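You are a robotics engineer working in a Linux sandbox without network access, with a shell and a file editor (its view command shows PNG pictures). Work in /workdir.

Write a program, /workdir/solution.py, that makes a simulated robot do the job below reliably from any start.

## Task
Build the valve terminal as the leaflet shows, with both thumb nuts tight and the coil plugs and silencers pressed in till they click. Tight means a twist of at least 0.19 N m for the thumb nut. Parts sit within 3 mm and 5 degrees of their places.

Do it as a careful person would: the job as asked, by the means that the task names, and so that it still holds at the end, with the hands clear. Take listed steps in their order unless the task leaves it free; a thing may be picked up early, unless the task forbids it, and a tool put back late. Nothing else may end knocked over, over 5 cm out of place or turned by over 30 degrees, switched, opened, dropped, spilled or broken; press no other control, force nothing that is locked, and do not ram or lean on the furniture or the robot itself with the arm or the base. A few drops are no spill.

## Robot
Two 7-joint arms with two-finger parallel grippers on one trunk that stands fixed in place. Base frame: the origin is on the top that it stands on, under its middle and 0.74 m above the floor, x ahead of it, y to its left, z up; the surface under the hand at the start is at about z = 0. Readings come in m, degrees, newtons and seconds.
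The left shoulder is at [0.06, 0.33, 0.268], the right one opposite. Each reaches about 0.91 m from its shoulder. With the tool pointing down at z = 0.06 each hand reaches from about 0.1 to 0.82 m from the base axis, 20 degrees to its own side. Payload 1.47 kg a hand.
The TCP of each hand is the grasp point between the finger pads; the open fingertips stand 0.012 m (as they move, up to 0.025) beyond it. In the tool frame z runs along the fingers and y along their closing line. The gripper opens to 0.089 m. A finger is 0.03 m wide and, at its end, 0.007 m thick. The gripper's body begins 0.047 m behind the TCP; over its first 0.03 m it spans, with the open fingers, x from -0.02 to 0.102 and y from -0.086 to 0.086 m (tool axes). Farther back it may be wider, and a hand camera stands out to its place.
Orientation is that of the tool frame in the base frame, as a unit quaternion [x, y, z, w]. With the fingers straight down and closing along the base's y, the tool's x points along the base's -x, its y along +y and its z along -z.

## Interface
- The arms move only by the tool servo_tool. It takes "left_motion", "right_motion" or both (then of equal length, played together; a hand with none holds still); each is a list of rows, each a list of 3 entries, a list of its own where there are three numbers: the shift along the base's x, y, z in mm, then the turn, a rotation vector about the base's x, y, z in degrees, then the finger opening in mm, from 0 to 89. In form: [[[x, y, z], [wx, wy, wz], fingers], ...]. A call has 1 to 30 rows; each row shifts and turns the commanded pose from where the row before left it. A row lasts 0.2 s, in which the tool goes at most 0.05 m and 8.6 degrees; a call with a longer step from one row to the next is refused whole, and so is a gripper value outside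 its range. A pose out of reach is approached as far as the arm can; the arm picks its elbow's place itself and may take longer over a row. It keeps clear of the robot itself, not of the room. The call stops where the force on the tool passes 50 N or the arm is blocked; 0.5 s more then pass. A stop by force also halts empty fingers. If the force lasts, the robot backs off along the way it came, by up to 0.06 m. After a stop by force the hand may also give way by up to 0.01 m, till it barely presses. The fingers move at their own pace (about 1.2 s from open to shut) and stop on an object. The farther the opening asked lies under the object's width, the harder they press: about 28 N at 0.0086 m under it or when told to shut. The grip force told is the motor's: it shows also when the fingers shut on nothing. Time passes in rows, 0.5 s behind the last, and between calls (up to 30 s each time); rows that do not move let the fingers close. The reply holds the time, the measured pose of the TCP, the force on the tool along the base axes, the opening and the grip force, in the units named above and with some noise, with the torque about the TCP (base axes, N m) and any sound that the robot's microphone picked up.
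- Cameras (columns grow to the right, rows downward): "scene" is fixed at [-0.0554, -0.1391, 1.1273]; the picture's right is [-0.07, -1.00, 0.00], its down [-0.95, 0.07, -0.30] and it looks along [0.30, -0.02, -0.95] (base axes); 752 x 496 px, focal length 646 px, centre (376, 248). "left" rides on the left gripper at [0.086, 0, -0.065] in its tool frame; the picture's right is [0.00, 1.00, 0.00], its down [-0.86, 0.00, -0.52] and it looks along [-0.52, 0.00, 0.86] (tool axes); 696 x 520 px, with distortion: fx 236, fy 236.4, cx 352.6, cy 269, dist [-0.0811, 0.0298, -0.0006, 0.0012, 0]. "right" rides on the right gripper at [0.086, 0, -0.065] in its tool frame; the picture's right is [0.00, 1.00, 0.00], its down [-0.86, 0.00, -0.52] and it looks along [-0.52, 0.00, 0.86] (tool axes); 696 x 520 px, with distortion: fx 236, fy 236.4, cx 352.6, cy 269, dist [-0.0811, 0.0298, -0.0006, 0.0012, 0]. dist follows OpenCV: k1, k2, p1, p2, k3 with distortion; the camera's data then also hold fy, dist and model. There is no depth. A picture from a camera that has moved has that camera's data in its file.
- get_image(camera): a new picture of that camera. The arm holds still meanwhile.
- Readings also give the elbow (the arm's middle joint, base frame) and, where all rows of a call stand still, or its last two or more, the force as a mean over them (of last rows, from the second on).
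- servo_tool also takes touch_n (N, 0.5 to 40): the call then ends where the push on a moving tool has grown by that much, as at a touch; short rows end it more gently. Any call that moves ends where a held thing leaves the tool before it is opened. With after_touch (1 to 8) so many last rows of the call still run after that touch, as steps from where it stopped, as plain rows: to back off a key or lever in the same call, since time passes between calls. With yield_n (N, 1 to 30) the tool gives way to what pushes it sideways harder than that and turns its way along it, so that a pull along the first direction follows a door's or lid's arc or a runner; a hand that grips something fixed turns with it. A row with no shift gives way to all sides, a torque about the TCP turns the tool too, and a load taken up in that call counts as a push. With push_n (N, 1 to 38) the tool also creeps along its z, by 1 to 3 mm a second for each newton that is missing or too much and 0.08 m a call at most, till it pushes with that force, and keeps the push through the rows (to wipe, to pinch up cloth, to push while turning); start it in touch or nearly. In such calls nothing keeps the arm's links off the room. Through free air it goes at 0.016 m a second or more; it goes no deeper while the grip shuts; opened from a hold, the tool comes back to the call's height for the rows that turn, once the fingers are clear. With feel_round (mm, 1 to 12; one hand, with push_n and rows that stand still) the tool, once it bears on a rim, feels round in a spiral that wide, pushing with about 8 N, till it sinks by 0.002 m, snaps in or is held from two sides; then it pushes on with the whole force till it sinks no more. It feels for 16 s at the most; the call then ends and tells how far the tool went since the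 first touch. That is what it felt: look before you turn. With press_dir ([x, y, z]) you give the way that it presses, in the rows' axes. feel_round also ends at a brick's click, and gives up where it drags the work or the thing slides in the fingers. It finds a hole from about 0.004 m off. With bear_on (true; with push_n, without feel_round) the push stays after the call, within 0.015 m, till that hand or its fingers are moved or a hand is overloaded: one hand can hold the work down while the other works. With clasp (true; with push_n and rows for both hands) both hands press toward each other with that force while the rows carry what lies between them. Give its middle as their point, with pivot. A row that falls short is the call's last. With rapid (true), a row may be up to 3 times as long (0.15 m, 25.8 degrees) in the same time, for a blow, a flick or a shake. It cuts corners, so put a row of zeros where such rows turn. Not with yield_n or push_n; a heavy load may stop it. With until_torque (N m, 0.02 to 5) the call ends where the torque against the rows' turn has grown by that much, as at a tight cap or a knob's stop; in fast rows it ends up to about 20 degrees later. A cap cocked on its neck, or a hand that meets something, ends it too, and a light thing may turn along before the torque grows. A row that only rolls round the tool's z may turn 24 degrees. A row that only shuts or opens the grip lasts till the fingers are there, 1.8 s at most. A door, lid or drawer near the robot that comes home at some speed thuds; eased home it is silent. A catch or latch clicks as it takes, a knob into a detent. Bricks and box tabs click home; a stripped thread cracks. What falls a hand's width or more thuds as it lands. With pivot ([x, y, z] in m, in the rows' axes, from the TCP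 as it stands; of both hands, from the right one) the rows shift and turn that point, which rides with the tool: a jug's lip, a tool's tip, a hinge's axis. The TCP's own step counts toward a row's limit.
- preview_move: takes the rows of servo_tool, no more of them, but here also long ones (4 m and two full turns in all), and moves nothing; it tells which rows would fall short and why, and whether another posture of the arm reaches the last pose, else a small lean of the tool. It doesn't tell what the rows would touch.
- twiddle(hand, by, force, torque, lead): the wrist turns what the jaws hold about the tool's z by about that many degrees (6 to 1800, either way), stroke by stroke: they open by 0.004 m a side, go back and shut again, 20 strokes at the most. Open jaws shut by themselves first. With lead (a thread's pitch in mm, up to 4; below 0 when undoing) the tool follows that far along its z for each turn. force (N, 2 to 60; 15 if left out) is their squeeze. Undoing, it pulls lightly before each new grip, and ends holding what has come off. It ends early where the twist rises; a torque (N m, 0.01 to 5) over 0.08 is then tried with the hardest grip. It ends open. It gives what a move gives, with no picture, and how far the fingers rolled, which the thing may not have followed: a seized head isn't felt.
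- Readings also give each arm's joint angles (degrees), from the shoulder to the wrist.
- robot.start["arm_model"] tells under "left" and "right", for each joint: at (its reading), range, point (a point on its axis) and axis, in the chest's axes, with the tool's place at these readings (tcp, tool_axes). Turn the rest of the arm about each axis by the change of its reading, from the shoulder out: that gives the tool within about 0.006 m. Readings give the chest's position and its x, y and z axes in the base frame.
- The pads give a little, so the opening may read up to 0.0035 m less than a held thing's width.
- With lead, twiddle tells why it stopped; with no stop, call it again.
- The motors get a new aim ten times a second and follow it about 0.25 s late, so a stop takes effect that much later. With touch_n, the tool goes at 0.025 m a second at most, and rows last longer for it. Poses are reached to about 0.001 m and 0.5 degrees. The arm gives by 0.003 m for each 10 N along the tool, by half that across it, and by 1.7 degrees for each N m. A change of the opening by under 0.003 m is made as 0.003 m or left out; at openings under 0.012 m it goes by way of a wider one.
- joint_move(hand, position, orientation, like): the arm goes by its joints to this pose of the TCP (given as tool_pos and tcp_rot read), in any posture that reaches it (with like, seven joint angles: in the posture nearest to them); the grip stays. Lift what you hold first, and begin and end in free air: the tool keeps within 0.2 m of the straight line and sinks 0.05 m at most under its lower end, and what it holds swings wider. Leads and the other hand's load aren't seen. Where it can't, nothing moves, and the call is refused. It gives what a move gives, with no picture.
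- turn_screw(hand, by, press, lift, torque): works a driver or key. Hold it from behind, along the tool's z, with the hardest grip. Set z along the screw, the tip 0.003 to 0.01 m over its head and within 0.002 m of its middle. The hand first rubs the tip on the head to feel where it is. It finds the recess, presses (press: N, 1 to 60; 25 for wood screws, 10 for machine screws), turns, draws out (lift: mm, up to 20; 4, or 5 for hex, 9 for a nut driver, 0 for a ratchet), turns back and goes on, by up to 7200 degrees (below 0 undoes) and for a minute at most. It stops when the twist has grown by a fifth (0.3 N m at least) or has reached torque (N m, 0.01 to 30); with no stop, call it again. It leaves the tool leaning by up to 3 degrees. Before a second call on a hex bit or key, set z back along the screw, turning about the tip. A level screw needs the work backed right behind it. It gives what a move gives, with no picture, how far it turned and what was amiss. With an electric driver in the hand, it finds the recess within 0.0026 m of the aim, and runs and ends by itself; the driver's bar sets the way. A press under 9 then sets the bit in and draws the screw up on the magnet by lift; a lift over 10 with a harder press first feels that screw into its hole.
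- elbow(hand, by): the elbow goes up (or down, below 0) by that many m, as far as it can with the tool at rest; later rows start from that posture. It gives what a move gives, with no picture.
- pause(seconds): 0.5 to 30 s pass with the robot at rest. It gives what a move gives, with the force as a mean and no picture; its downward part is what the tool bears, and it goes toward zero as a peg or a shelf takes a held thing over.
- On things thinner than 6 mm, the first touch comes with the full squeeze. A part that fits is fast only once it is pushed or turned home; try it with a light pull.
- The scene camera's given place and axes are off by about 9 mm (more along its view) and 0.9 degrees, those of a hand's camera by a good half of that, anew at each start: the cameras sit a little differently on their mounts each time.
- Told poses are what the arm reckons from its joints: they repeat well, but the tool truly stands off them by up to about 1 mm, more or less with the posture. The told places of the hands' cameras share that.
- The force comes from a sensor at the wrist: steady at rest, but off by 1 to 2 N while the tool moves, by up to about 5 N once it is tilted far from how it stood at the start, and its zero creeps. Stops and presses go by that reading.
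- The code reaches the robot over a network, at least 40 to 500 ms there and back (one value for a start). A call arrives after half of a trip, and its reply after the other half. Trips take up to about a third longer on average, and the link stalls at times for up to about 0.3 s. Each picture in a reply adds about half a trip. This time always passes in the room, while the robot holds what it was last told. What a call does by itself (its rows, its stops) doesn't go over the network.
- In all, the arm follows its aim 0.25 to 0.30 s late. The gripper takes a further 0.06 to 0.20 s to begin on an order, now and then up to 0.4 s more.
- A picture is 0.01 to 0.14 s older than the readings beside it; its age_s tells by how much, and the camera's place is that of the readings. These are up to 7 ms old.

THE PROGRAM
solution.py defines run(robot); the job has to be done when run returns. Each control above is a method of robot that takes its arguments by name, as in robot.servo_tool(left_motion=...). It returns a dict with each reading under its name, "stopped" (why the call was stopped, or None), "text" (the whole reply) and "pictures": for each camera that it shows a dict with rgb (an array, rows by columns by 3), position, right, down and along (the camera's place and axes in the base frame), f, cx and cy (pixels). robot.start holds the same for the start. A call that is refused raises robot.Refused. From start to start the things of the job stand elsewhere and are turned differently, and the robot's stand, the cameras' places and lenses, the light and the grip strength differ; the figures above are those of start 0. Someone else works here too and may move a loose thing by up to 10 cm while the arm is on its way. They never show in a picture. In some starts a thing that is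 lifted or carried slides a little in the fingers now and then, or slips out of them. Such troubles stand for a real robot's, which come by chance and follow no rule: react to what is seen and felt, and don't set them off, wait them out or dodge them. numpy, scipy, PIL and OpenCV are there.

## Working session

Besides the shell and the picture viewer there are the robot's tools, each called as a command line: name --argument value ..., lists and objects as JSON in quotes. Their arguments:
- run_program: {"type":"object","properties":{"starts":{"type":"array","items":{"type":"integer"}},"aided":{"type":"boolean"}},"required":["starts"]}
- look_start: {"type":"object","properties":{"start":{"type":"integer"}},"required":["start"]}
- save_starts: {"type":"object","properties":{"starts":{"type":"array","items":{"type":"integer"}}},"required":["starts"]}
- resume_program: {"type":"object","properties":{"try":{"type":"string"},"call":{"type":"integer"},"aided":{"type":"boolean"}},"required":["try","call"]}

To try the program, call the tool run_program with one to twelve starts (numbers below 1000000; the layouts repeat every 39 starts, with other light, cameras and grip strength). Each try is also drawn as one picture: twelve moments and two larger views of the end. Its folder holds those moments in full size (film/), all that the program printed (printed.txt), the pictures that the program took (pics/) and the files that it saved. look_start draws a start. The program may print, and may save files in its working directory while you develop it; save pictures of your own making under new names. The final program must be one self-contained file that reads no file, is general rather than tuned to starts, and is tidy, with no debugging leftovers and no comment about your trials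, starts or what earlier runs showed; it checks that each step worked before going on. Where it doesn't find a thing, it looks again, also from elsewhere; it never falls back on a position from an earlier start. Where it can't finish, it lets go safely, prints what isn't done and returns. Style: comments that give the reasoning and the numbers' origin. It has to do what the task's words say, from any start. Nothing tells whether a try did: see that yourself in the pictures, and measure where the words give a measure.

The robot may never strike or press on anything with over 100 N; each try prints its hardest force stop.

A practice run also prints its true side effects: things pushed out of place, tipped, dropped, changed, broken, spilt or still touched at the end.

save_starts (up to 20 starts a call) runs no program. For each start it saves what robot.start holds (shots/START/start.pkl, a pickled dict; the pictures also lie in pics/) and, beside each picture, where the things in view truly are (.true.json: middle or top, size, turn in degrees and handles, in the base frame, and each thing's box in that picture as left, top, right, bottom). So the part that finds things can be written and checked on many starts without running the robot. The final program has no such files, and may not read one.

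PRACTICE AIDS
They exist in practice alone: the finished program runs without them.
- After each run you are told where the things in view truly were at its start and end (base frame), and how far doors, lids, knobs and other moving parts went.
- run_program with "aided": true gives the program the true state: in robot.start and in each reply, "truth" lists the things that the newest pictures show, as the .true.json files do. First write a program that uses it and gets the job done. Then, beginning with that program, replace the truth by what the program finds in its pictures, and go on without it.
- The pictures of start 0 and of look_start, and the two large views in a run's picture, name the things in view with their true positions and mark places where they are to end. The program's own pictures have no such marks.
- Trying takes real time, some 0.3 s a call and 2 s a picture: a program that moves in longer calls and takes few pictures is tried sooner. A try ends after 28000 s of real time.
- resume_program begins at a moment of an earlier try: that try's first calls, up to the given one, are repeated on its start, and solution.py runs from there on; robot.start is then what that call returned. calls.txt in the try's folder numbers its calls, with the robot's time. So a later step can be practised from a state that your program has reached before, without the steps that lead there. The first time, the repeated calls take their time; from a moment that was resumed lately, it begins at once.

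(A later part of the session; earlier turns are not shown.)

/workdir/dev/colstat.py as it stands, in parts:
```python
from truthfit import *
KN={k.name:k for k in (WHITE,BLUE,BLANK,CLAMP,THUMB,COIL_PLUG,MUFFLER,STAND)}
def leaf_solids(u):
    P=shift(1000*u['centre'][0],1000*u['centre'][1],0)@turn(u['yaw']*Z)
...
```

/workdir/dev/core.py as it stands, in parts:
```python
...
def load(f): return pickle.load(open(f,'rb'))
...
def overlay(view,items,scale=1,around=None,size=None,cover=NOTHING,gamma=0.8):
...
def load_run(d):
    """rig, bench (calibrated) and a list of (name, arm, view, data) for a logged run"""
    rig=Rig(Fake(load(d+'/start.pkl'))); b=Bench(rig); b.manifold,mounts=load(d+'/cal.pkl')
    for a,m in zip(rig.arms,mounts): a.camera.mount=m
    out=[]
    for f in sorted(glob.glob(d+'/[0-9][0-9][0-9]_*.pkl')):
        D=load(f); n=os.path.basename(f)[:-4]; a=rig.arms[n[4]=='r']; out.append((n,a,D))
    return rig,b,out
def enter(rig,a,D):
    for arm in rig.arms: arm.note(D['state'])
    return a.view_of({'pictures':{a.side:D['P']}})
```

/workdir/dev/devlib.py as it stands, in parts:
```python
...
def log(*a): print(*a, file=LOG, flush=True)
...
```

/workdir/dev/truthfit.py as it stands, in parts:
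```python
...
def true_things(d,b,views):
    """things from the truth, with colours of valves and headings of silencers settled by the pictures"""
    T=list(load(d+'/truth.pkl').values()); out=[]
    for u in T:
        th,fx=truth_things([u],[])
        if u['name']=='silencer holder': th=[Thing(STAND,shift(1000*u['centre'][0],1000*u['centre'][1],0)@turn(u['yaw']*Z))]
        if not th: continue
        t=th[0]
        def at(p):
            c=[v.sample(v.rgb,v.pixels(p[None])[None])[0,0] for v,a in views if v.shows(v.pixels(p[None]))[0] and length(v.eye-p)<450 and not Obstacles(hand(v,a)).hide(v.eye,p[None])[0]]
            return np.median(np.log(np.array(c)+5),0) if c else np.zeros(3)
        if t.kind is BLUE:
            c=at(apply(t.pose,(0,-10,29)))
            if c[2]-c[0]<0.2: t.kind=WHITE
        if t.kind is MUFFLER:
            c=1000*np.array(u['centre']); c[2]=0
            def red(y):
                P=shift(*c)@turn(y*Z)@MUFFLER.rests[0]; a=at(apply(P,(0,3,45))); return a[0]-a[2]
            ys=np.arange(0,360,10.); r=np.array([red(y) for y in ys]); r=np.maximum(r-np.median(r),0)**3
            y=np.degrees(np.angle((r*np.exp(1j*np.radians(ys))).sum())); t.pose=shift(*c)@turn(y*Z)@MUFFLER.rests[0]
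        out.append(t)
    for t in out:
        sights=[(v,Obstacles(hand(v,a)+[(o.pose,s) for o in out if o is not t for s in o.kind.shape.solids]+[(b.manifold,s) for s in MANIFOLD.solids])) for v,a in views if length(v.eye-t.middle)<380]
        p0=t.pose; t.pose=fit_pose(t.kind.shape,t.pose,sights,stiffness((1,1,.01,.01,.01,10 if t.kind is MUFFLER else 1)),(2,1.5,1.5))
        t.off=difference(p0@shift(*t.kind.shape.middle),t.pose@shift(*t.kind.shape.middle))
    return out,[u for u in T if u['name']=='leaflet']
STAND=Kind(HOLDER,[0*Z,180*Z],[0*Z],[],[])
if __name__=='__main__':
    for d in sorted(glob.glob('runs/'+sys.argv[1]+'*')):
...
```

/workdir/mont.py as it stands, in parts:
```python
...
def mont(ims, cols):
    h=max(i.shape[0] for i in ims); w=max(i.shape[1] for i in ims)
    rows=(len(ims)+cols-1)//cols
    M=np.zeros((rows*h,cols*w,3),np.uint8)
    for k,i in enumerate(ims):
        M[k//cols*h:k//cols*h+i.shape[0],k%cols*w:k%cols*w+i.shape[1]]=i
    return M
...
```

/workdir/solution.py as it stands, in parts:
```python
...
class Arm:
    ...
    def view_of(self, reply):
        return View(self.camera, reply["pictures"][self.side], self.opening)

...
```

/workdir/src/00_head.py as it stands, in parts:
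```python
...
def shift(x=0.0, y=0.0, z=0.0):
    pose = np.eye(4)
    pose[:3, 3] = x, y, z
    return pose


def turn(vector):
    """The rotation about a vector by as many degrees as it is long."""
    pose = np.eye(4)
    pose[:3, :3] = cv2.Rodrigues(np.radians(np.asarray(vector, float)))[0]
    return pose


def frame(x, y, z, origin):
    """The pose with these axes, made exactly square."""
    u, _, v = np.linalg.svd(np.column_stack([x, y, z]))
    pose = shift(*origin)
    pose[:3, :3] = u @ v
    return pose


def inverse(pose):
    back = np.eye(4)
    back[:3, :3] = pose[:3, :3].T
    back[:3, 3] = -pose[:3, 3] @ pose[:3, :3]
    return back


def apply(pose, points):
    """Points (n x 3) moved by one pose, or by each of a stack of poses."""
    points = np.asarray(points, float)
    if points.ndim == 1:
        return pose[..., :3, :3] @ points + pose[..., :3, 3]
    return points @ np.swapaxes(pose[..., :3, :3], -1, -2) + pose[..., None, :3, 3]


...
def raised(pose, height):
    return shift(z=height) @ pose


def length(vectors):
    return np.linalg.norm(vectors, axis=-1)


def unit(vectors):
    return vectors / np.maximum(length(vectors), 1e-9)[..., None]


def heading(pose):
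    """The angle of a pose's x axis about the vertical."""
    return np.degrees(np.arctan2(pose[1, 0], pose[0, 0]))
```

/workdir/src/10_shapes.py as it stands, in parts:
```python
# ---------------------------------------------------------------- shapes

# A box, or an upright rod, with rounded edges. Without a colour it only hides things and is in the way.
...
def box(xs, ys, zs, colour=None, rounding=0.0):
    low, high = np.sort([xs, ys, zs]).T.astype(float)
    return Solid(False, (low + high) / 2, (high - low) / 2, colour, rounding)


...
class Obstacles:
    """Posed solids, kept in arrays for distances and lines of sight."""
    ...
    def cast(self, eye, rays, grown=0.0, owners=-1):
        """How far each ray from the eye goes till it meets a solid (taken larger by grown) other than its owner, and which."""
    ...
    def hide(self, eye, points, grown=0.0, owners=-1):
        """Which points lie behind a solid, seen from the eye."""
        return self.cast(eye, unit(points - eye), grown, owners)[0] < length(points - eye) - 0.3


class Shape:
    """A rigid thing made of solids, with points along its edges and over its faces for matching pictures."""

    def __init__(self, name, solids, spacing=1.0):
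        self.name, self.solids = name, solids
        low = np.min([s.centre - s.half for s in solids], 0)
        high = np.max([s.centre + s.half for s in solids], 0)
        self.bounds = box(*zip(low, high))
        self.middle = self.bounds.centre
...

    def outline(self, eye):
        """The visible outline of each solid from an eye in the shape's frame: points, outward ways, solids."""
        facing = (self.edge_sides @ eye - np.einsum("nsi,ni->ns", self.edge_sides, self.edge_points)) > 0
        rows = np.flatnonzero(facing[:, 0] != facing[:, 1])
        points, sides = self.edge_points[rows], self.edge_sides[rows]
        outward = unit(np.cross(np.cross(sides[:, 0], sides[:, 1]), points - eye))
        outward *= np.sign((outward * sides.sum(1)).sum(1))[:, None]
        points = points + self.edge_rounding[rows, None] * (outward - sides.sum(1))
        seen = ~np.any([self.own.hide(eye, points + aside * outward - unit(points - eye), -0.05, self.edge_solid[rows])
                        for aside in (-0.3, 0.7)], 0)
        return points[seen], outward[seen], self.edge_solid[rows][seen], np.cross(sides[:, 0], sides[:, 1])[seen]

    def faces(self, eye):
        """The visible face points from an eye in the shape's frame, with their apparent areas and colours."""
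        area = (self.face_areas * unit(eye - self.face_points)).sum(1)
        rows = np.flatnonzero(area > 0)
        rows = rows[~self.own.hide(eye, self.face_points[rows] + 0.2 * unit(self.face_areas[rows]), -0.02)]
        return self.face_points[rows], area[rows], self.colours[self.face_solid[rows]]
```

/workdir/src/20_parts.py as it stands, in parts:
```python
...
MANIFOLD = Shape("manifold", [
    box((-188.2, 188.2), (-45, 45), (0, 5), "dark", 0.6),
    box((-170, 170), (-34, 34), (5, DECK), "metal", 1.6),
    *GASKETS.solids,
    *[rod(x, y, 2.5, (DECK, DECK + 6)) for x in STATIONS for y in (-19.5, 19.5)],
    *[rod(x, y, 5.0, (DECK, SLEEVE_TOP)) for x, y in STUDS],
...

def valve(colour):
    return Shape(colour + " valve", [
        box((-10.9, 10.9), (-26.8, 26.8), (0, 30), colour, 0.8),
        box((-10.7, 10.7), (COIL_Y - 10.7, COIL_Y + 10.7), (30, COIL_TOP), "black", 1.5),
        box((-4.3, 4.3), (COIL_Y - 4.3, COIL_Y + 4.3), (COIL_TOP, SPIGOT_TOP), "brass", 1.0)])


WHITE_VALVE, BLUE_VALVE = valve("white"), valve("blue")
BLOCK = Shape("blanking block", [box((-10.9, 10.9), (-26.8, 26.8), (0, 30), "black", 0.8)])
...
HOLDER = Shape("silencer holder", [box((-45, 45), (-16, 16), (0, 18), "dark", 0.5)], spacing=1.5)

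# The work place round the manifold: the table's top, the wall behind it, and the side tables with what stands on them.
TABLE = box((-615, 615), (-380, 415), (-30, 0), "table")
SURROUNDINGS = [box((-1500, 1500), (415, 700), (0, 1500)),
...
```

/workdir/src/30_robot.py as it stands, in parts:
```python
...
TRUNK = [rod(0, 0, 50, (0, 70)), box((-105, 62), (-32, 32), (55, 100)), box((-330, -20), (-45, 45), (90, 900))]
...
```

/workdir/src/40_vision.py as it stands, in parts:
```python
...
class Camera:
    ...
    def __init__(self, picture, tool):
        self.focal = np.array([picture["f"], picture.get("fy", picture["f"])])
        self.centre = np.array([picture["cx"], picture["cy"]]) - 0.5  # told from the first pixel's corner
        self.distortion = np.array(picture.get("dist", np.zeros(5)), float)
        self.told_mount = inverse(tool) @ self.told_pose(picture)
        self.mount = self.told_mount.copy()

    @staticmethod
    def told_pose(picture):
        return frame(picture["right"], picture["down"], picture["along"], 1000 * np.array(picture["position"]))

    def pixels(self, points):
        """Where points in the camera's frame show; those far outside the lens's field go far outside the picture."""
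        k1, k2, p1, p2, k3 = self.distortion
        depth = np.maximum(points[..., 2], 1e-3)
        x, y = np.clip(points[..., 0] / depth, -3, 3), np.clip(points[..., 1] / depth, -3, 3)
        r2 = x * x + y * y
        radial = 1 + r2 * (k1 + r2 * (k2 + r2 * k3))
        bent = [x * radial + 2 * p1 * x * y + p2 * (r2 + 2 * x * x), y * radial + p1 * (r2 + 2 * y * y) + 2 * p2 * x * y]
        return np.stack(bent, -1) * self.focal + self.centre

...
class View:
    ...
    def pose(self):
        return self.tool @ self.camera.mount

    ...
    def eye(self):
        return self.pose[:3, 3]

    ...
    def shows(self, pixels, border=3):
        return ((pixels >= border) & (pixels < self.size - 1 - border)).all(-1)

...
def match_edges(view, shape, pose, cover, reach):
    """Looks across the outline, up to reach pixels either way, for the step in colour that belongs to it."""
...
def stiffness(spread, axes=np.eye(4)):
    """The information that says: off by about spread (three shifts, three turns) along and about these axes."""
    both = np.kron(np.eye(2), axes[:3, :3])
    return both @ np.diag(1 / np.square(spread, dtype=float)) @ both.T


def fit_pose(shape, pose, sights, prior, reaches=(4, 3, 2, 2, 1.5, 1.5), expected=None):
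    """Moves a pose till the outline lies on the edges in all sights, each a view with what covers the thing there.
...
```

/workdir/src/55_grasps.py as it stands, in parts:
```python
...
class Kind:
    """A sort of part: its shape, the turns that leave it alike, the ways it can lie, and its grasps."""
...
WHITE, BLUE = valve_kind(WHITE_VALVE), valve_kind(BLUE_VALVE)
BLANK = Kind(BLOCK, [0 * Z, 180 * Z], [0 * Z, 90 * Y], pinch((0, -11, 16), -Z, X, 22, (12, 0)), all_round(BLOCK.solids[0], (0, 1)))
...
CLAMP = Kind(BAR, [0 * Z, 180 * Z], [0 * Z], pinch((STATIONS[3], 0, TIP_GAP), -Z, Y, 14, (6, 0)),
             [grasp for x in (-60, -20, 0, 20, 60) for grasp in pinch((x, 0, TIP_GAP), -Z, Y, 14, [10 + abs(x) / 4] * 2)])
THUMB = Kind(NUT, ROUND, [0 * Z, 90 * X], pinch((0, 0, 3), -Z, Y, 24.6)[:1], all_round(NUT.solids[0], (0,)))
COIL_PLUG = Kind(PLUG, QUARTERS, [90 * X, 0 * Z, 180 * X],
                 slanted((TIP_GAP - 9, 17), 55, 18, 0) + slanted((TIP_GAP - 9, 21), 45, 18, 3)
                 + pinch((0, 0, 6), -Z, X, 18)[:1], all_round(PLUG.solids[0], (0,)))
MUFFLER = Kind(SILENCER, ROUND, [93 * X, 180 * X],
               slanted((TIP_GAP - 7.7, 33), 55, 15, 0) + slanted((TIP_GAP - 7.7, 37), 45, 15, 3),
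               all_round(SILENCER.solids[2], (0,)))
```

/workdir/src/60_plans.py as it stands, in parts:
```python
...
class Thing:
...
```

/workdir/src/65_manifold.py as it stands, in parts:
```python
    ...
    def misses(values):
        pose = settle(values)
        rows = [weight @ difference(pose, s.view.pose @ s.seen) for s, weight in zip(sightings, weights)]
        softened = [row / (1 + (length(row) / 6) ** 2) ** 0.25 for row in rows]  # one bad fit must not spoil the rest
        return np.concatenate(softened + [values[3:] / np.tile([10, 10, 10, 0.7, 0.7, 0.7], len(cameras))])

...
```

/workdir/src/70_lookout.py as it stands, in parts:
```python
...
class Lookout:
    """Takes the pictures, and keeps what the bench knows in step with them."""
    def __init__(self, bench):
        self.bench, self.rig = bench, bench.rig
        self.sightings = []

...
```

View /workdir/v/out.png

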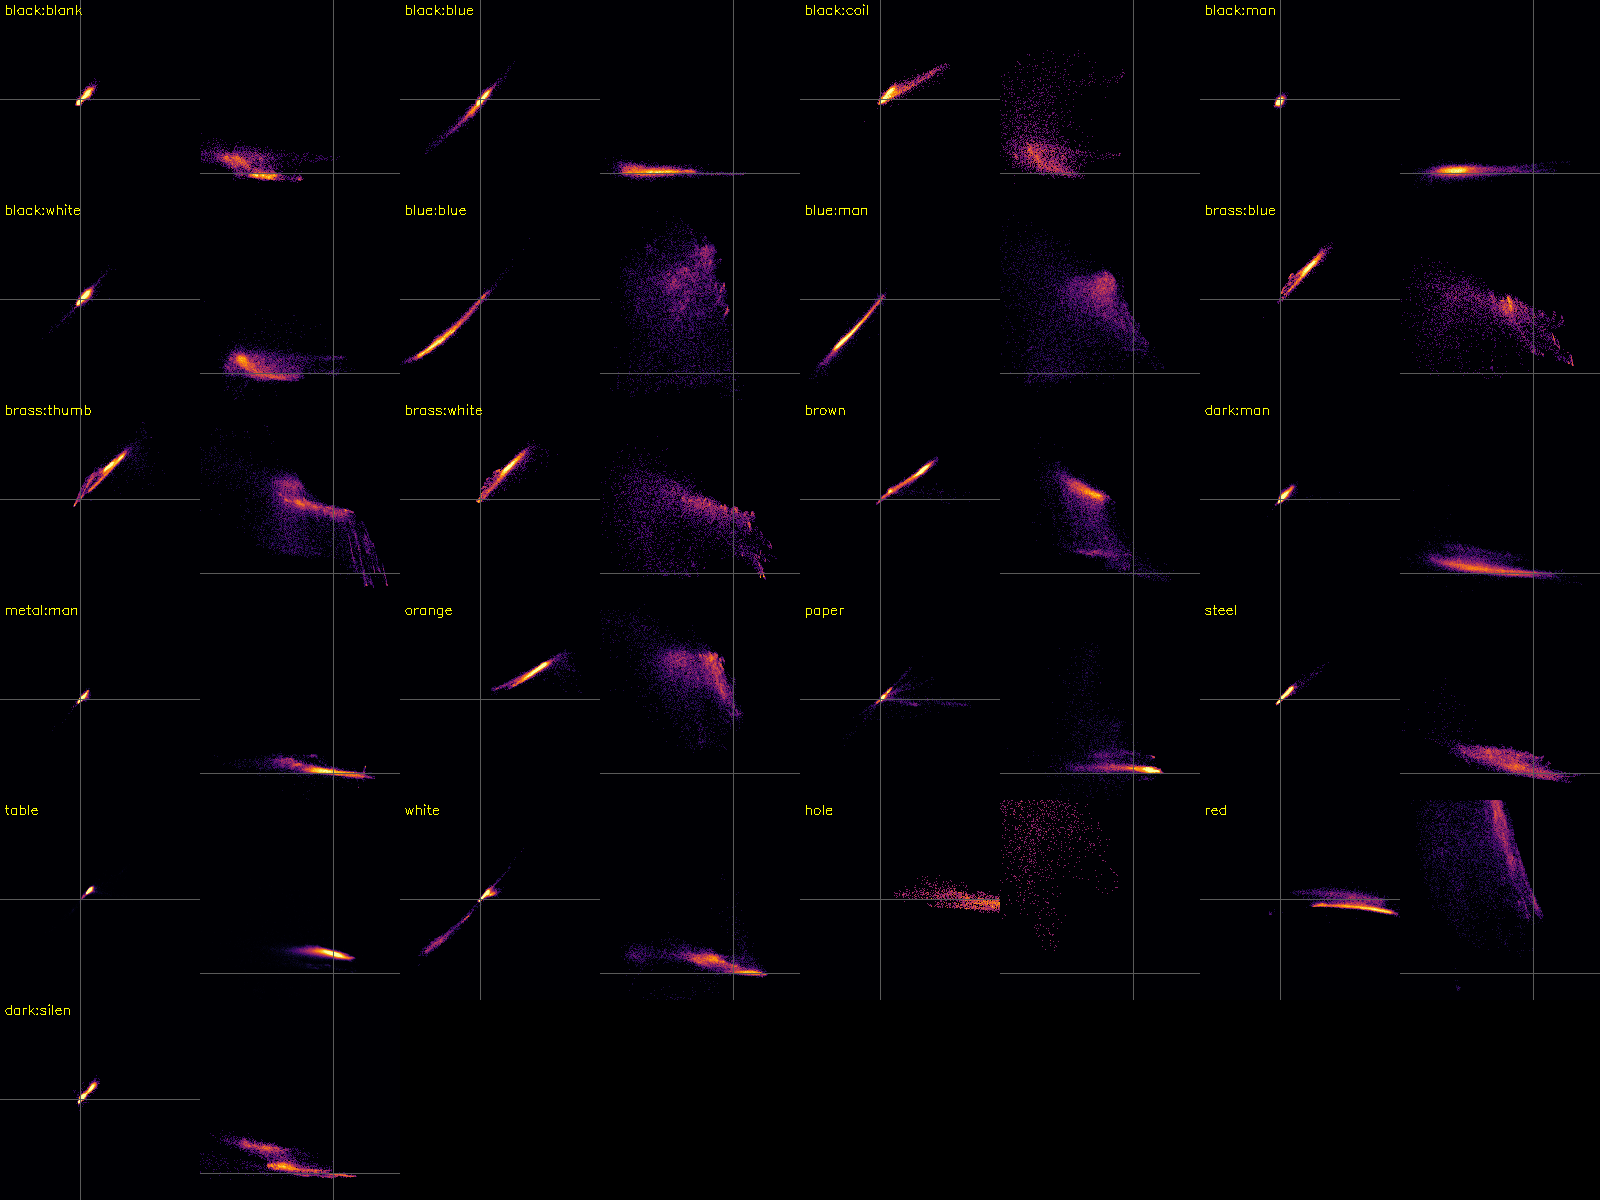

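```bash
cd /workdir && python - <<'E'
p='src/10_shapes.py'; s=open(p).read()
old=s[s.index("class Shape:"):s.index("    def outline(self, eye):")]
new='''def steps_along(half, spacing):
    """Even steps from -half to half, none at the very ends."""
    count = max(1, round(2 * half / spacing)) if half > 0 else 0
    return (np.arange(count) + 0.5) * 2 * half / max(count, 1) - half


def lattice(count):
    """Points spread evenly, and in no rows, over the square from -1 to 1."""
    order = np.arange(max(1, round(count))) + 0.5
    return 2 * np.column_stack([order / len(order), order * 0.618034 % 1]) - 1


def spoke(angle):
    return np.array([np.cos(angle), np.sin(angle), 0.0])


def edge_samples(solid, spacing):
    """Rows of a point on an edge and the normals of the two faces that meet there."""
    centre, half = solid.centre, solid.half
    clear = half - solid.rounding - 0.8  # the blur rounds off corners
    if solid.is_rod:  # its side counts as many narrow faces, so that two of their edges outline it
        radius, facet = half[0], np.pi / 24
        rims = [np.r_[centre + radius * spoke(a) + end * half[2] * Z, spoke(a), end * Z]
                for end in (-1, 1) for a in steps_along(np.pi, spacing / radius)]
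        return rims + [np.r_[centre + radius * spoke(a) + t * Z, spoke(a - facet), spoke(a + facet)]
                       for a in steps_along(np.pi, 2 * facet) for t in steps_along(clear[2], spacing)]
    return [np.r_[centre + half * (first * a + second * b) + t * c, first * a, second * b]
            for a, b, c in ((X, Y, Z), (Y, Z, X), (Z, X, Y)) for first, second in itertools.product((-1, 1), repeat=2)
            for t in steps_along(clear @ c, spacing)]


def face_samples(solid, patch):
    """Rows of a point on a face and the face's normal times the area, about one patch, that the point stands for."""
    centre, half = solid.centre, solid.half
    if solid.is_rod:
        radius, side, end = half[0], 4 * np.pi * half[0] * half[2], np.pi * half[0] ** 2
        round_it, on_it = lattice(side / patch), lattice(end / patch)
        rows = [np.r_[centre + radius * spoke(np.pi * v) + u * half[2] * Z, spoke(np.pi * v) * side / len(round_it)]
                for u, v in round_it]
        return rows + [np.r_[centre + radius * np.sqrt((u + 1) / 2) * spoke(np.pi * v) + way * half[2] * Z,
                             way * Z * end / len(on_it)] for way in (-1, 1) for u, v in on_it]
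    rows = []
    for a, b, c in ((X, Y, Z), (Y, Z, X), (Z, X, Y)):
        area = 4 * (half @ a) * (half @ b)
        points = lattice(area / patch)
        rows += [np.r_[centre + half * (u * a + v * b + way * c), way * c * area / len(points)]
                 for way in (-1, 1) for u, v in points]
    return rows


BEARINGS = np.array([np.sqrt(1 - u * u) * spoke(np.pi * v) + u * Z for u, v in lattice(120)])  # all round a sphere


class Shape:
    """A rigid thing made of solids, with points along its edges and over its faces for matching pictures."""

    def __init__(self, name, solids, spacing=1.0):
        self.name, self.solids = name, solids
        low = np.min([s.centre - s.half for s in solids], 0)
        high = np.max([s.centre + s.half for s in solids], 0)
        self.bounds = box(*zip(low, high))
        self.middle = self.bounds.centre
        self.own = Obstacles((np.eye(4), s) for s in solids)
        painted = [(index, solid) for index, solid in enumerate(solids) if solid.colour]

        edges = np.array([np.append(row, index) for index, solid in painted for row in edge_samples(solid, spacing)])
        self.edge_points, self.edge_sides = edges[:, :3], edges[:, 3:9].reshape(-1, 2, 3)
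        self.edge_solid = edges[:, 9].astype(int)
        is_corner = (self.edge_sides[:, 0] * self.edge_sides[:, 1]).sum(1) < 0.5
        self.edge_rounding = np.array([solid.rounding for solid in solids])[self.edge_solid] * is_corner

        patch = sum(8 * solid.half @ np.roll(solid.half, 1) for _, solid in painted) / 320  # about 300 points in all
        faces = [(row, list(PALETTE).index(solid.colour)) for _, solid in painted for row in face_samples(solid, patch)]
        rows, self.face_colours = map(np.array, zip(*faces))
        self.face_points, self.face_areas = rows[:, :3], rows[:, 3:]

    @functools.cached_property
    def _unhidden(self):
        lifted = self.face_points + 0.2 * unit(self.face_areas)
        return np.array([~self.own.hide(self.middle + 2000 * way, lifted) | (self.face_areas @ way < 0) for way in BEARINGS])

    def apparent_areas(self, eyes):
        """How large each face point's patch looks from each of some eyes in the shape's frame."""
        ways = unit(eyes - self.middle)
        return (ways @ self.face_areas.T).clip(0) * self._unhidden[(ways @ BEARINGS.T).argmax(1)]

'''
s=s.replace(old,new)
s=s[:s.index("    def faces(self, eye):")].rstrip()+"\n"
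s=s.replace('''# ---------------------------------------------------------------- shapes
''','''# ---------------------------------------------------------------- colours and shapes

# Each material as the hand cameras show it, measured against the table so that light and camera drop out.
# Shade and glare change how bright and how saturated it looks, but not its hue. The columns are:
# hue, its scatter; log brightness and saturation in deep shade, and in glare; the saturation's scatter.
PALETTE = {"table": (39, 0.013, -0.60, 0.18, 0.22, 0.12, 0.020), "light": (39, 0.020, -0.80, 0.14, 0.50, -0.01, 0.035),
           "dark": (40, 0.025, -1.40, 0.13, 0.00, 0.00, 0.050), "black": (30, 0.040, -1.80, 0.14, -0.70, 0.00, 0.065),
           "brass": (42, 0.040, -1.00, 0.62, 0.50, 0.34, 0.120), "brown": (29, 0.020, -1.00, 0.68, -0.35, 0.48, 0.075),
           "orange": (23, 0.022, -1.20, 0.86, -0.05, 0.70, 0.130), "red": (-3, 0.060, -1.40, 1.10, -0.05, 0.85, 0.270),
           "blue": (-140, 0.040, -1.30, 0.60, -0.10, 0.65, 0.230)}
''')
open(p,'w').write(s)

p='src/20_parts.py'; s=open(p).read()
s=s.replace('"metal"','"light"').replace('"steel"','"light"').replace('"hole"','"red"')
s=s.replace('''def valve(colour):
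    return Shape(colour + " valve", [''','''def valve(name, colour):
    return Shape(name, [''').replace('valve("white"), valve("blue")','valve("white valve", "light"), valve("blue valve", "blue")')
s=s.replace('''
# The work place''','''LEAFLET = Shape("leaflet", [box((-210, 210), (0, 1), (0, 282), "light")], spacing=5.0)  # one of the tent's two sheets

# The work place''')
open(p,'w').write(s)

p='src/55_grasps.py'; s=open(p).read()
s+='''STAND = Kind(HOLDER, [0 * Z, 180 * Z], [0 * Z], [], [])
'''
open(p,'w').write(s)

p='src/40_vision.py'; s=open(p).read()
s=s.replace('''        self.mount = self.told_mount.copy()
''','''        self.mount = self.told_mount.copy()
        rows, columns = np.asarray(picture["rgb"]).shape[:2]
        self.coarse_rays = self.rays(np.stack(np.meshgrid(np.arange(0.5, columns, 2), np.arange(0.5, rows, 2)), -1))
        self.table_colour = None
''')
s=s.replace('''        k1, k2, p1, p2, k3 = self.distortion
''','''        k1, k2, p1, p2, k3 = self.distortion.tolist()
''')
open(p,'w').write(s)
E
cat > src/45_evidence.py <<'E'
# ---------------------------------------------------------------- telling things by their colours

SHADES = np.array(list(PALETTE.values()), np.float32)
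STRAY = 1.5  # the density of colours that belong to no material, such as a blurred edge's; the materials' peak at 10 to 900


def density(tones, colours):
    """How common these tones (two chroma axes and log brightness) are on these materials."""
    hue, hue_scatter, dim, dim_saturation, bright, bright_saturation, scatter = np.moveaxis(SHADES[colours], -1, 0)
    cosine, sine = np.cos(np.radians(hue)), np.sin(np.radians(hue))
    u, v, light = np.moveaxis(tones, -1, 0)
    within = np.clip(light, dim, bright)
    saturation = dim_saturation + (within - dim) * ((bright_saturation - dim_saturation) / (bright - dim))
    off = (((v * cosine - u * sine) / hue_scatter) ** 2 + ((u * cosine + v * sine - saturation) / scatter) ** 2
           + ((light - within) / 0.12) ** 2)
    return (1 + off / 6) ** -5 / (2 * np.pi * hue_scatter * scatter * (bright - dim))


class Evidence:
    """A picture read against the known scene, which is drawn at half size: how far off each pixel is, and how well explained."""

    def __init__(self, view, posed):
        self.view, self.posed = view, []
        self.rays = view.camera.coarse_rays @ view.pose[:3, :3].T
        self.shape = tuple(view.size[::-1] // 2)
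        self.depth, self.colours = np.full(self.shape, np.inf), np.full(self.shape, -1)
        self.paint(posed)
        small = cv2.resize(view.rgb, self.shape[::-1], interpolation=cv2.INTER_AREA)
        table = small[(self.colours == 0) & (self.depth < 600)]
        if len(table) > 4000 or view.camera.table_colour is None:
            view.camera.table_colour = np.median(table if len(table) else small.reshape(-1, 3), axis=0)
        # Against a true grey, the table's beige has 7 % more red and 13 % less blue than green.
        rgb = (view.rgb + 6) * (np.float32([1.07, 1, 0.87]) / (view.camera.table_colour + 6))
        light = rgb.mean(2, keepdims=True)
        self.tones = np.dstack([rgb / light @ np.float32([[0.816, 0], [-0.408, 0.707], [-0.408, -0.707]]), np.log(light)])
        self.coarse_tones = cv2.resize(self.tones, self.shape[::-1], interpolation=cv2.INTER_AREA)

    def paint(self, posed):
        """Draws more solids into the known scene."""
        self.posed += posed
        depth, struck = Obstacles(posed).cast(self.view.eye, self.rays)
        colours = np.array([list(PALETTE).index(solid.colour) if solid.colour else -1 for _, solid in posed] + [-1])
        nearer = depth.reshape(self.shape) < self.depth
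        self.depth[nearer], self.colours[nearer] = depth.reshape(self.shape)[nearer], colours[struck].reshape(self.shape)[nearer]

    @staticmethod
    def gain(tones, colours, known):
        """From -1 to 1, how much better a material explains a tone than the known one; 0 where none is known."""
        new, old = density(tones, colours), density(tones, known)
        return (new - old - 0.3 * STRAY) / (new + old + STRAY) * (known >= 0)

    def weigh(self, shape, poses):
        """For a stack of a shape's poses: the area that each explains, the area that can be judged, and its whole apparent area."""
        relative = (inverse(self.view.pose) @ poses).astype(np.float32)
        areas = shape.apparent_areas(-(relative[:, None, :3, 3] @ relative[:, :3, :3])[:, 0])
        which, sample = np.nonzero(areas)
        points = apply(relative, shape.face_points)[which, sample].astype(np.float32)
        pixels = self.view.camera.pixels(points)
        column, row = np.clip(pixels + 0.5, 0, self.view.size - 1).astype(int).T
        known = self.colours[row // 2, column // 2]
        judged = self.view.shows(pixels) & (length(points) < self.depth[row // 2, column // 2] + 4) & (known >= 0)
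        weights = areas[which, sample] * judged
        gains = self.gain(self.tones[row, column], shape.face_colours[sample], known)
        return np.bincount(which, weights * gains, len(poses)), np.bincount(which, weights, len(poses)), areas.sum(1)

    def patches(self, colours, least_area):
        """The pixels of each patch near enough to make out that one of these materials explains far better, largest first."""
        gains = np.max([self.gain(self.coarse_tones, list(PALETTE).index(colour), self.colours) for colour in colours], 0)
        # Round each known outline lies a fringe of blur, and of what the drawing misses.
        fringe = cv2.morphologyEx(self.colours.astype(np.int16), cv2.MORPH_GRADIENT, np.ones((3, 3))) > 0
        mask = ((gains > 0.5) & ~fringe & (self.depth < FARTHEST)).astype(np.uint8)
        count, labels = cv2.connectedComponents(cv2.morphologyEx(mask, cv2.MORPH_OPEN, np.ones((2, 2))))
        areas = np.bincount(labels.ravel(), (2 * self.depth.clip(0, FARTHEST) * self.view.camera.coarse_rays[:, 2].reshape(self.shape) ** 1.5
                                             / self.view.camera.focal[0]).ravel() ** 2)
        return [np.flatnonzero(labels == k) for k in np.argsort(-areas[1:]) + 1 if areas[k] > least_area]


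FARTHEST = 560.0  # from there a plug is seven pixels wide


def planar(values):
    """A stack of poses from rows of x, y and a turn about z."""
    poses = np.tile(np.eye(4), (len(values), 1, 1))
    cosine, sine = np.cos(np.radians(values[:, 2])), np.sin(np.radians(values[:, 2]))
    poses[:, :2, 3], poses[:, 0, 0], poses[:, 0, 1], poses[:, 1, 0], poses[:, 1, 1] = values[:, :2], cosine, -sine, sine, cosine
    return poses


def climb(merit, values, radius, rounds=6, flips=False):
    """Breeds rows of x, y and turn towards the highest merit, for a shape of this radius; gives the best row and its merit."""
    chance = np.random.default_rng(0)
    merits = merit(values)
    for step in np.geomspace(3, 0.7, rounds):
        best = np.argsort(-merits)[:12]
        parents, (first, second, third) = values[best], chance.integers(len(best), size=(3, 70))
        # The difference of two good rows points along the ridge that they lie on; a flip tries the shape's other ways round.
        between = parents[second] - parents[third]
        between[:, 2] = (between[:, 2] + 45) % 90 - 45
        children = parents[first // 2] + between * chance.random((70, 1)) + chance.normal(0, step, (70, 3)) * (1, 1, 60 / radius)
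        children[:15, 2] += flips * 90 * chance.integers(1, 4, 15)
        values, merits = np.vstack([parents, children]), np.append(merits[best], merit(children))
    return values[merits.argmax()], merits.max()
E
cat >> src/70_lookout.py <<'E'

    # ------------------------------------------------ reading a picture

    def evidence(self, arm, view, things):
        """A view set against the fixed scene, the robot, and these things."""
        bench, other = self.bench, self.rig.other(arm)
        posed = [(bench.manifold, solid) for solid in [TABLE] + MANIFOLD.solids] + self.sheets
        posed += [(view.tool, solid) for solid in arm.cover(2.5)]
        posed += [(np.eye(4), solid) for solid in TRUNK + arm.chain.column + other.chain.column]
        return Evidence(view, posed + [(thing.pose, solid) for thing in things for solid in thing.kind.shape.solids])

    def find_leaflet(self, views):
        """Fits the leaflet's front sheet to where paper hides the table, and keeps the arms off its true place."""
        manifold, lean = self.bench.manifold, shift(y=-97) @ turn(-20 * X)
        evidences = [self.evidence(arm, view, []) for arm, view in views]
        guesses = np.array(list(itertools.product(range(-160, 161, 40), range(200, 341, 20), range(-18, 19, 9))), float)
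        best, area = climb(lambda values: sum(each.weigh(LEAFLET, manifold @ planar(values) @ lean)[0] for each in evidences),
                           guesses, 200, rounds=8)
        tent = manifold @ planar(best[None])[0]
        return tent, area

    def identify(self, evidence, patch, kinds, level):
        """The part of one of these kinds, lying on this level, that best explains a patch; None if none does."""
        view, chance, found = evidence.view, np.random.default_rng(0), []
        for kind in kinds:
            shape, radius = kind.shape, length(kind.shape.bounds.half)
            for order, rest in enumerate(raised(np.array(kind.rests), level)):
                # Each guess lays some point of the part, turned some way, on some pixel of the patch.
                guesses = np.column_stack([np.zeros((120, 2)), np.linspace(0, 360, 120)])
                points = (planar(guesses) @ rest @ np.c_[chance.choice(shape.face_points, 120), np.ones(120)][..., None])[:, :3, 0]
                rays = evidence.rays[chance.choice(patch, 120)]
                guesses[:, :2] = (view.eye + rays * (points - view.eye)[:, 2:] / rays[:, 2:] - points)[:, :2]
                best, area = climb(lambda values: evidence.weigh(shape, planar(values) @ rest)[0], guesses, radius, flips=True)
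                found.append((area * (0.95 if order else 1), Thing(kind, planar(best[None])[0] @ rest)))
        found.sort(key=lambda each: -each[0])
        cover, best = Obstacles(evidence.posed[1:]), None
        for area, thing in found[:3]:
            if area > 0.75 * found[0][0] > 0:
                self.refine(evidence, cover, thing, stiffness((3, 3, 0.01, 0.01, 0.01, 8)))
                thing.merit = area * (0.5 + thing.support)
                if best is None or thing.merit > best.merit:
                    best = thing
        return best

    @staticmethod
    def refine(evidence, cover, thing, prior):
        """Fits a thing to the edges, and notes how well the picture bears it out."""
        view, shape = evidence.view, thing.kind.shape
        scale = view.camera.focal[0] / length(thing.middle - view.eye)  # pixels per mm
        thing.pose = fit_pose(shape, thing.pose, [(view, cover)], prior, np.geomspace(max(2, 2.2 * scale), 1.5, 5))
        match = match_edges(view, shape, thing.pose, cover, 2)
        explained, judged, whole = (float(area[0]) for area in evidence.weigh(shape, thing.pose[None]))
        thing.support = (match.weights * (np.abs(match.misses) < 0.6 + 0.4 * scale)).sum() / max(len(match.misses), 1)
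        thing.fit, thing.share = explained / max(judged, 1), judged / whole
        thing.sharpness = scale * thing.share ** 2
E
sed -i 's/        self.sightings = \[\]$/        self.sightings, self.sheets = [], []/' src/70_lookout.py
sed -i '/^STAND=Kind/d' dev/truthfit.py
python - <<'E'
p='/workdir/dev/truthfit.py'; s=open(p).read()
s=s.replace("if c[2]-c[0]<0.2: t.kind=WHITE","if max(c[2]-c[0],*(np.diff(at(apply(t.pose,q))[::2])[0] for q in ((0,-18,30),(0,0,15))))<0.15: t.kind=WHITE")
s=s.replace("if __name__","KN={k.name:k for k in (WHITE,BLUE,BLANK,CLAMP,THUMB,COIL_PLUG,MUFFLER,STAND)}\nif __name__")
open(p,'w').write(s)
E
python dev/truthfit.py 020
cat > dev/t16.py <<'E'
from truthfit import *
for d in sorted(glob.glob('runs/020*')):
    rig,b,pics=load_run(d); th,lf=load(d+'/things.pkl'); lo=Lookout(b)
    views=[(a,a.view_of(rig.robot.start)) for a in rig.arms]+[(a,enter(rig,a,D)) for n,a,D in pics[:6]]
    t0=time.time(); tent,area=lo.find_leaflet(views); print(d,tent[:2,3],heading(tent).round(1),area.round(),lf[0]['centre'],lf[0]['yaw'],time.time()-t0, apply(inverse(b.manifold),tent[:3,3]))
    print([k for k,p in th if 'valve' in k])
for s in range(20):
    M=load('dev/man.pkl')[s,'left']
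    for f in glob.glob(f'shots/{s}/pics/*.true.json'):
        L=[u for u in json.load(open(f))['things'] if u['name']=='leaflet']
        if L: print(s,apply(inverse(M),1000*np.array(L[0]['centre']))[:2].round(),round(L[0]['yaw']-heading(M)),end=' | '); break
E
python dev/t16.py
```

```text
runs/020_start0 15 [ 0.41  0.08  0.   -0.   -0.    0.06] [0.27 0.34 0.   0.   0.   0.28]
runs/020_start15 15 [-0.19 -0.24  0.   -0.    0.   -0.05] [0.33 0.42 0.   0.   0.   0.37]
runs/020_start16 15 [-0.43  0.3   0.    0.   -0.   -0.04] [0.34 0.33 0.   0.   0.   0.64]
runs/020_start2 15 [ 0.05 -0.22  0.    0.   -0.    0.12] [0.21 0.19 0.   0.   0.   0.41]
runs/020_start4 15 [ 0.04 -0.05  0.    0.   -0.    0.08] [0.36 0.32 0.   0.   0.   0.18]
runs/020_start5 15 [-0.11 -0.05 -0.   -0.    0.    0.02] [0.35 0.28 0.   0.   0.   0.37]
runs/020_start0 [ 573.88 -301.73] -83.1 139900.0 [0.572, -0.308, 0.133] -83.0 1.2919623851776123 [ 71.77 273.06   0.  ]
['white valve', 'blue valve', 'white valve', 'blue valve']
runs/020_start15 [495.22  23.13] -133.1 224520.0 [0.502, 0.035, 0.133] -135.0 1.2198777198791504 [  3.98 233.7    0.  ]
['white valve', 'blue valve', 'white valve', 'blue valve']
runs/020_start16 [528.24 -47.89] -89.1 181386.0 [0.528, -0.053, 0.133] -89.0 1.2100625038146973 [-32.29 278.82   0.  ]
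['white valve', 'blue valve', 'white valve', 'blue valve']
runs/020_start2 [568.5 147.6] -90.8 197624.0 [0.559, 0.151, 0.133] -95.0 1.2054719924926758 [-77.97 268.27   0.  ]
['white valve', 'blue valve', 'white valve', 'blue valve']
runs/020_start4 [558.15 -67.9 ] -92.0 207946.0 [0.541, -0.067, 0.133] -90.0 1.3120777606964111 [139.02 257.7    0.  ]
['white valve', 'blue valve', 'white valve', 'blue valve']
runs/020_start5 [ 578.67 -216.2 ] -83.3 166499.0 [0.576, -0.223, 0.133] -83.0 1.1514005661010742 [-14.89 278.33   0.  ]
['white valve', 'blue valve', 'white valve', 'blue valve']
1 [-37. 269.] 6 | 2 [-78. 266.] -5 | 3 [  3. 266.] 8 | 4 [137. 246.] 0 | 5 [-18. 269.] 7 | 6 [ -2. 272.] -10 | 7 [ 44. 277.] -1 | 8 [  2. 253.] 3 | 9 [-28. 267.] -3 | 10 [ 25. 286.] -2 | 11 [-26. 267.] -3 | 12 [-11. 243.] -1 | 13 [ 30. 274.] 4 | 14 [ 58. 252.] -4 | 15 [ -6. 228.] -1 | 16 [-27. 274.] 1 | 17 [-84. 266.] -9 | 18 [-81. 244.] 15 | 19 [ 63. 255.] 2 | 
```

```bash
cd /workdir && cat > dev/t17.py <<'E'
from truthfit import *
ims=[]
for d in ('runs/020_start2','runs/020_start4'):
    rig,b,pics=load_run(d); th,lf=load(d+'/things.pkl'); lo=Lookout(b); u=lf[0]
    P=shift(1000*u['centre'][0],1000*u['centre'][1],0)@turn(u['yaw']*Z)@shift(y=-97)@turn(-20*X)
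    for a,v in [(a,a.view_of(rig.robot.start)) for a in rig.arms][:1]+[(a,enter(rig,a,D)) for n,a,D in pics[:4:2]]:
        e=lo.evidence(a,v,[]); g=e.gain(e.coarse_tones,1,e.colours)
        ims.append(overlay(v,[(LEAFLET,P)],1)); ims.append(cv2.rotate(cv2.resize(cv2.applyColorMap(((g+1)*127).astype(np.uint8),cv2.COLORMAP_JET),None,fx=2,fy=2,interpolation=0),cv2.ROTATE_180))
cv2.imwrite('v/out.png',cv2.resize(mont(ims,4),None,fx=0.7,fy=0.7,interpolation=cv2.INTER_AREA))
E
python dev/t17.py
```

```text
(no output)
```

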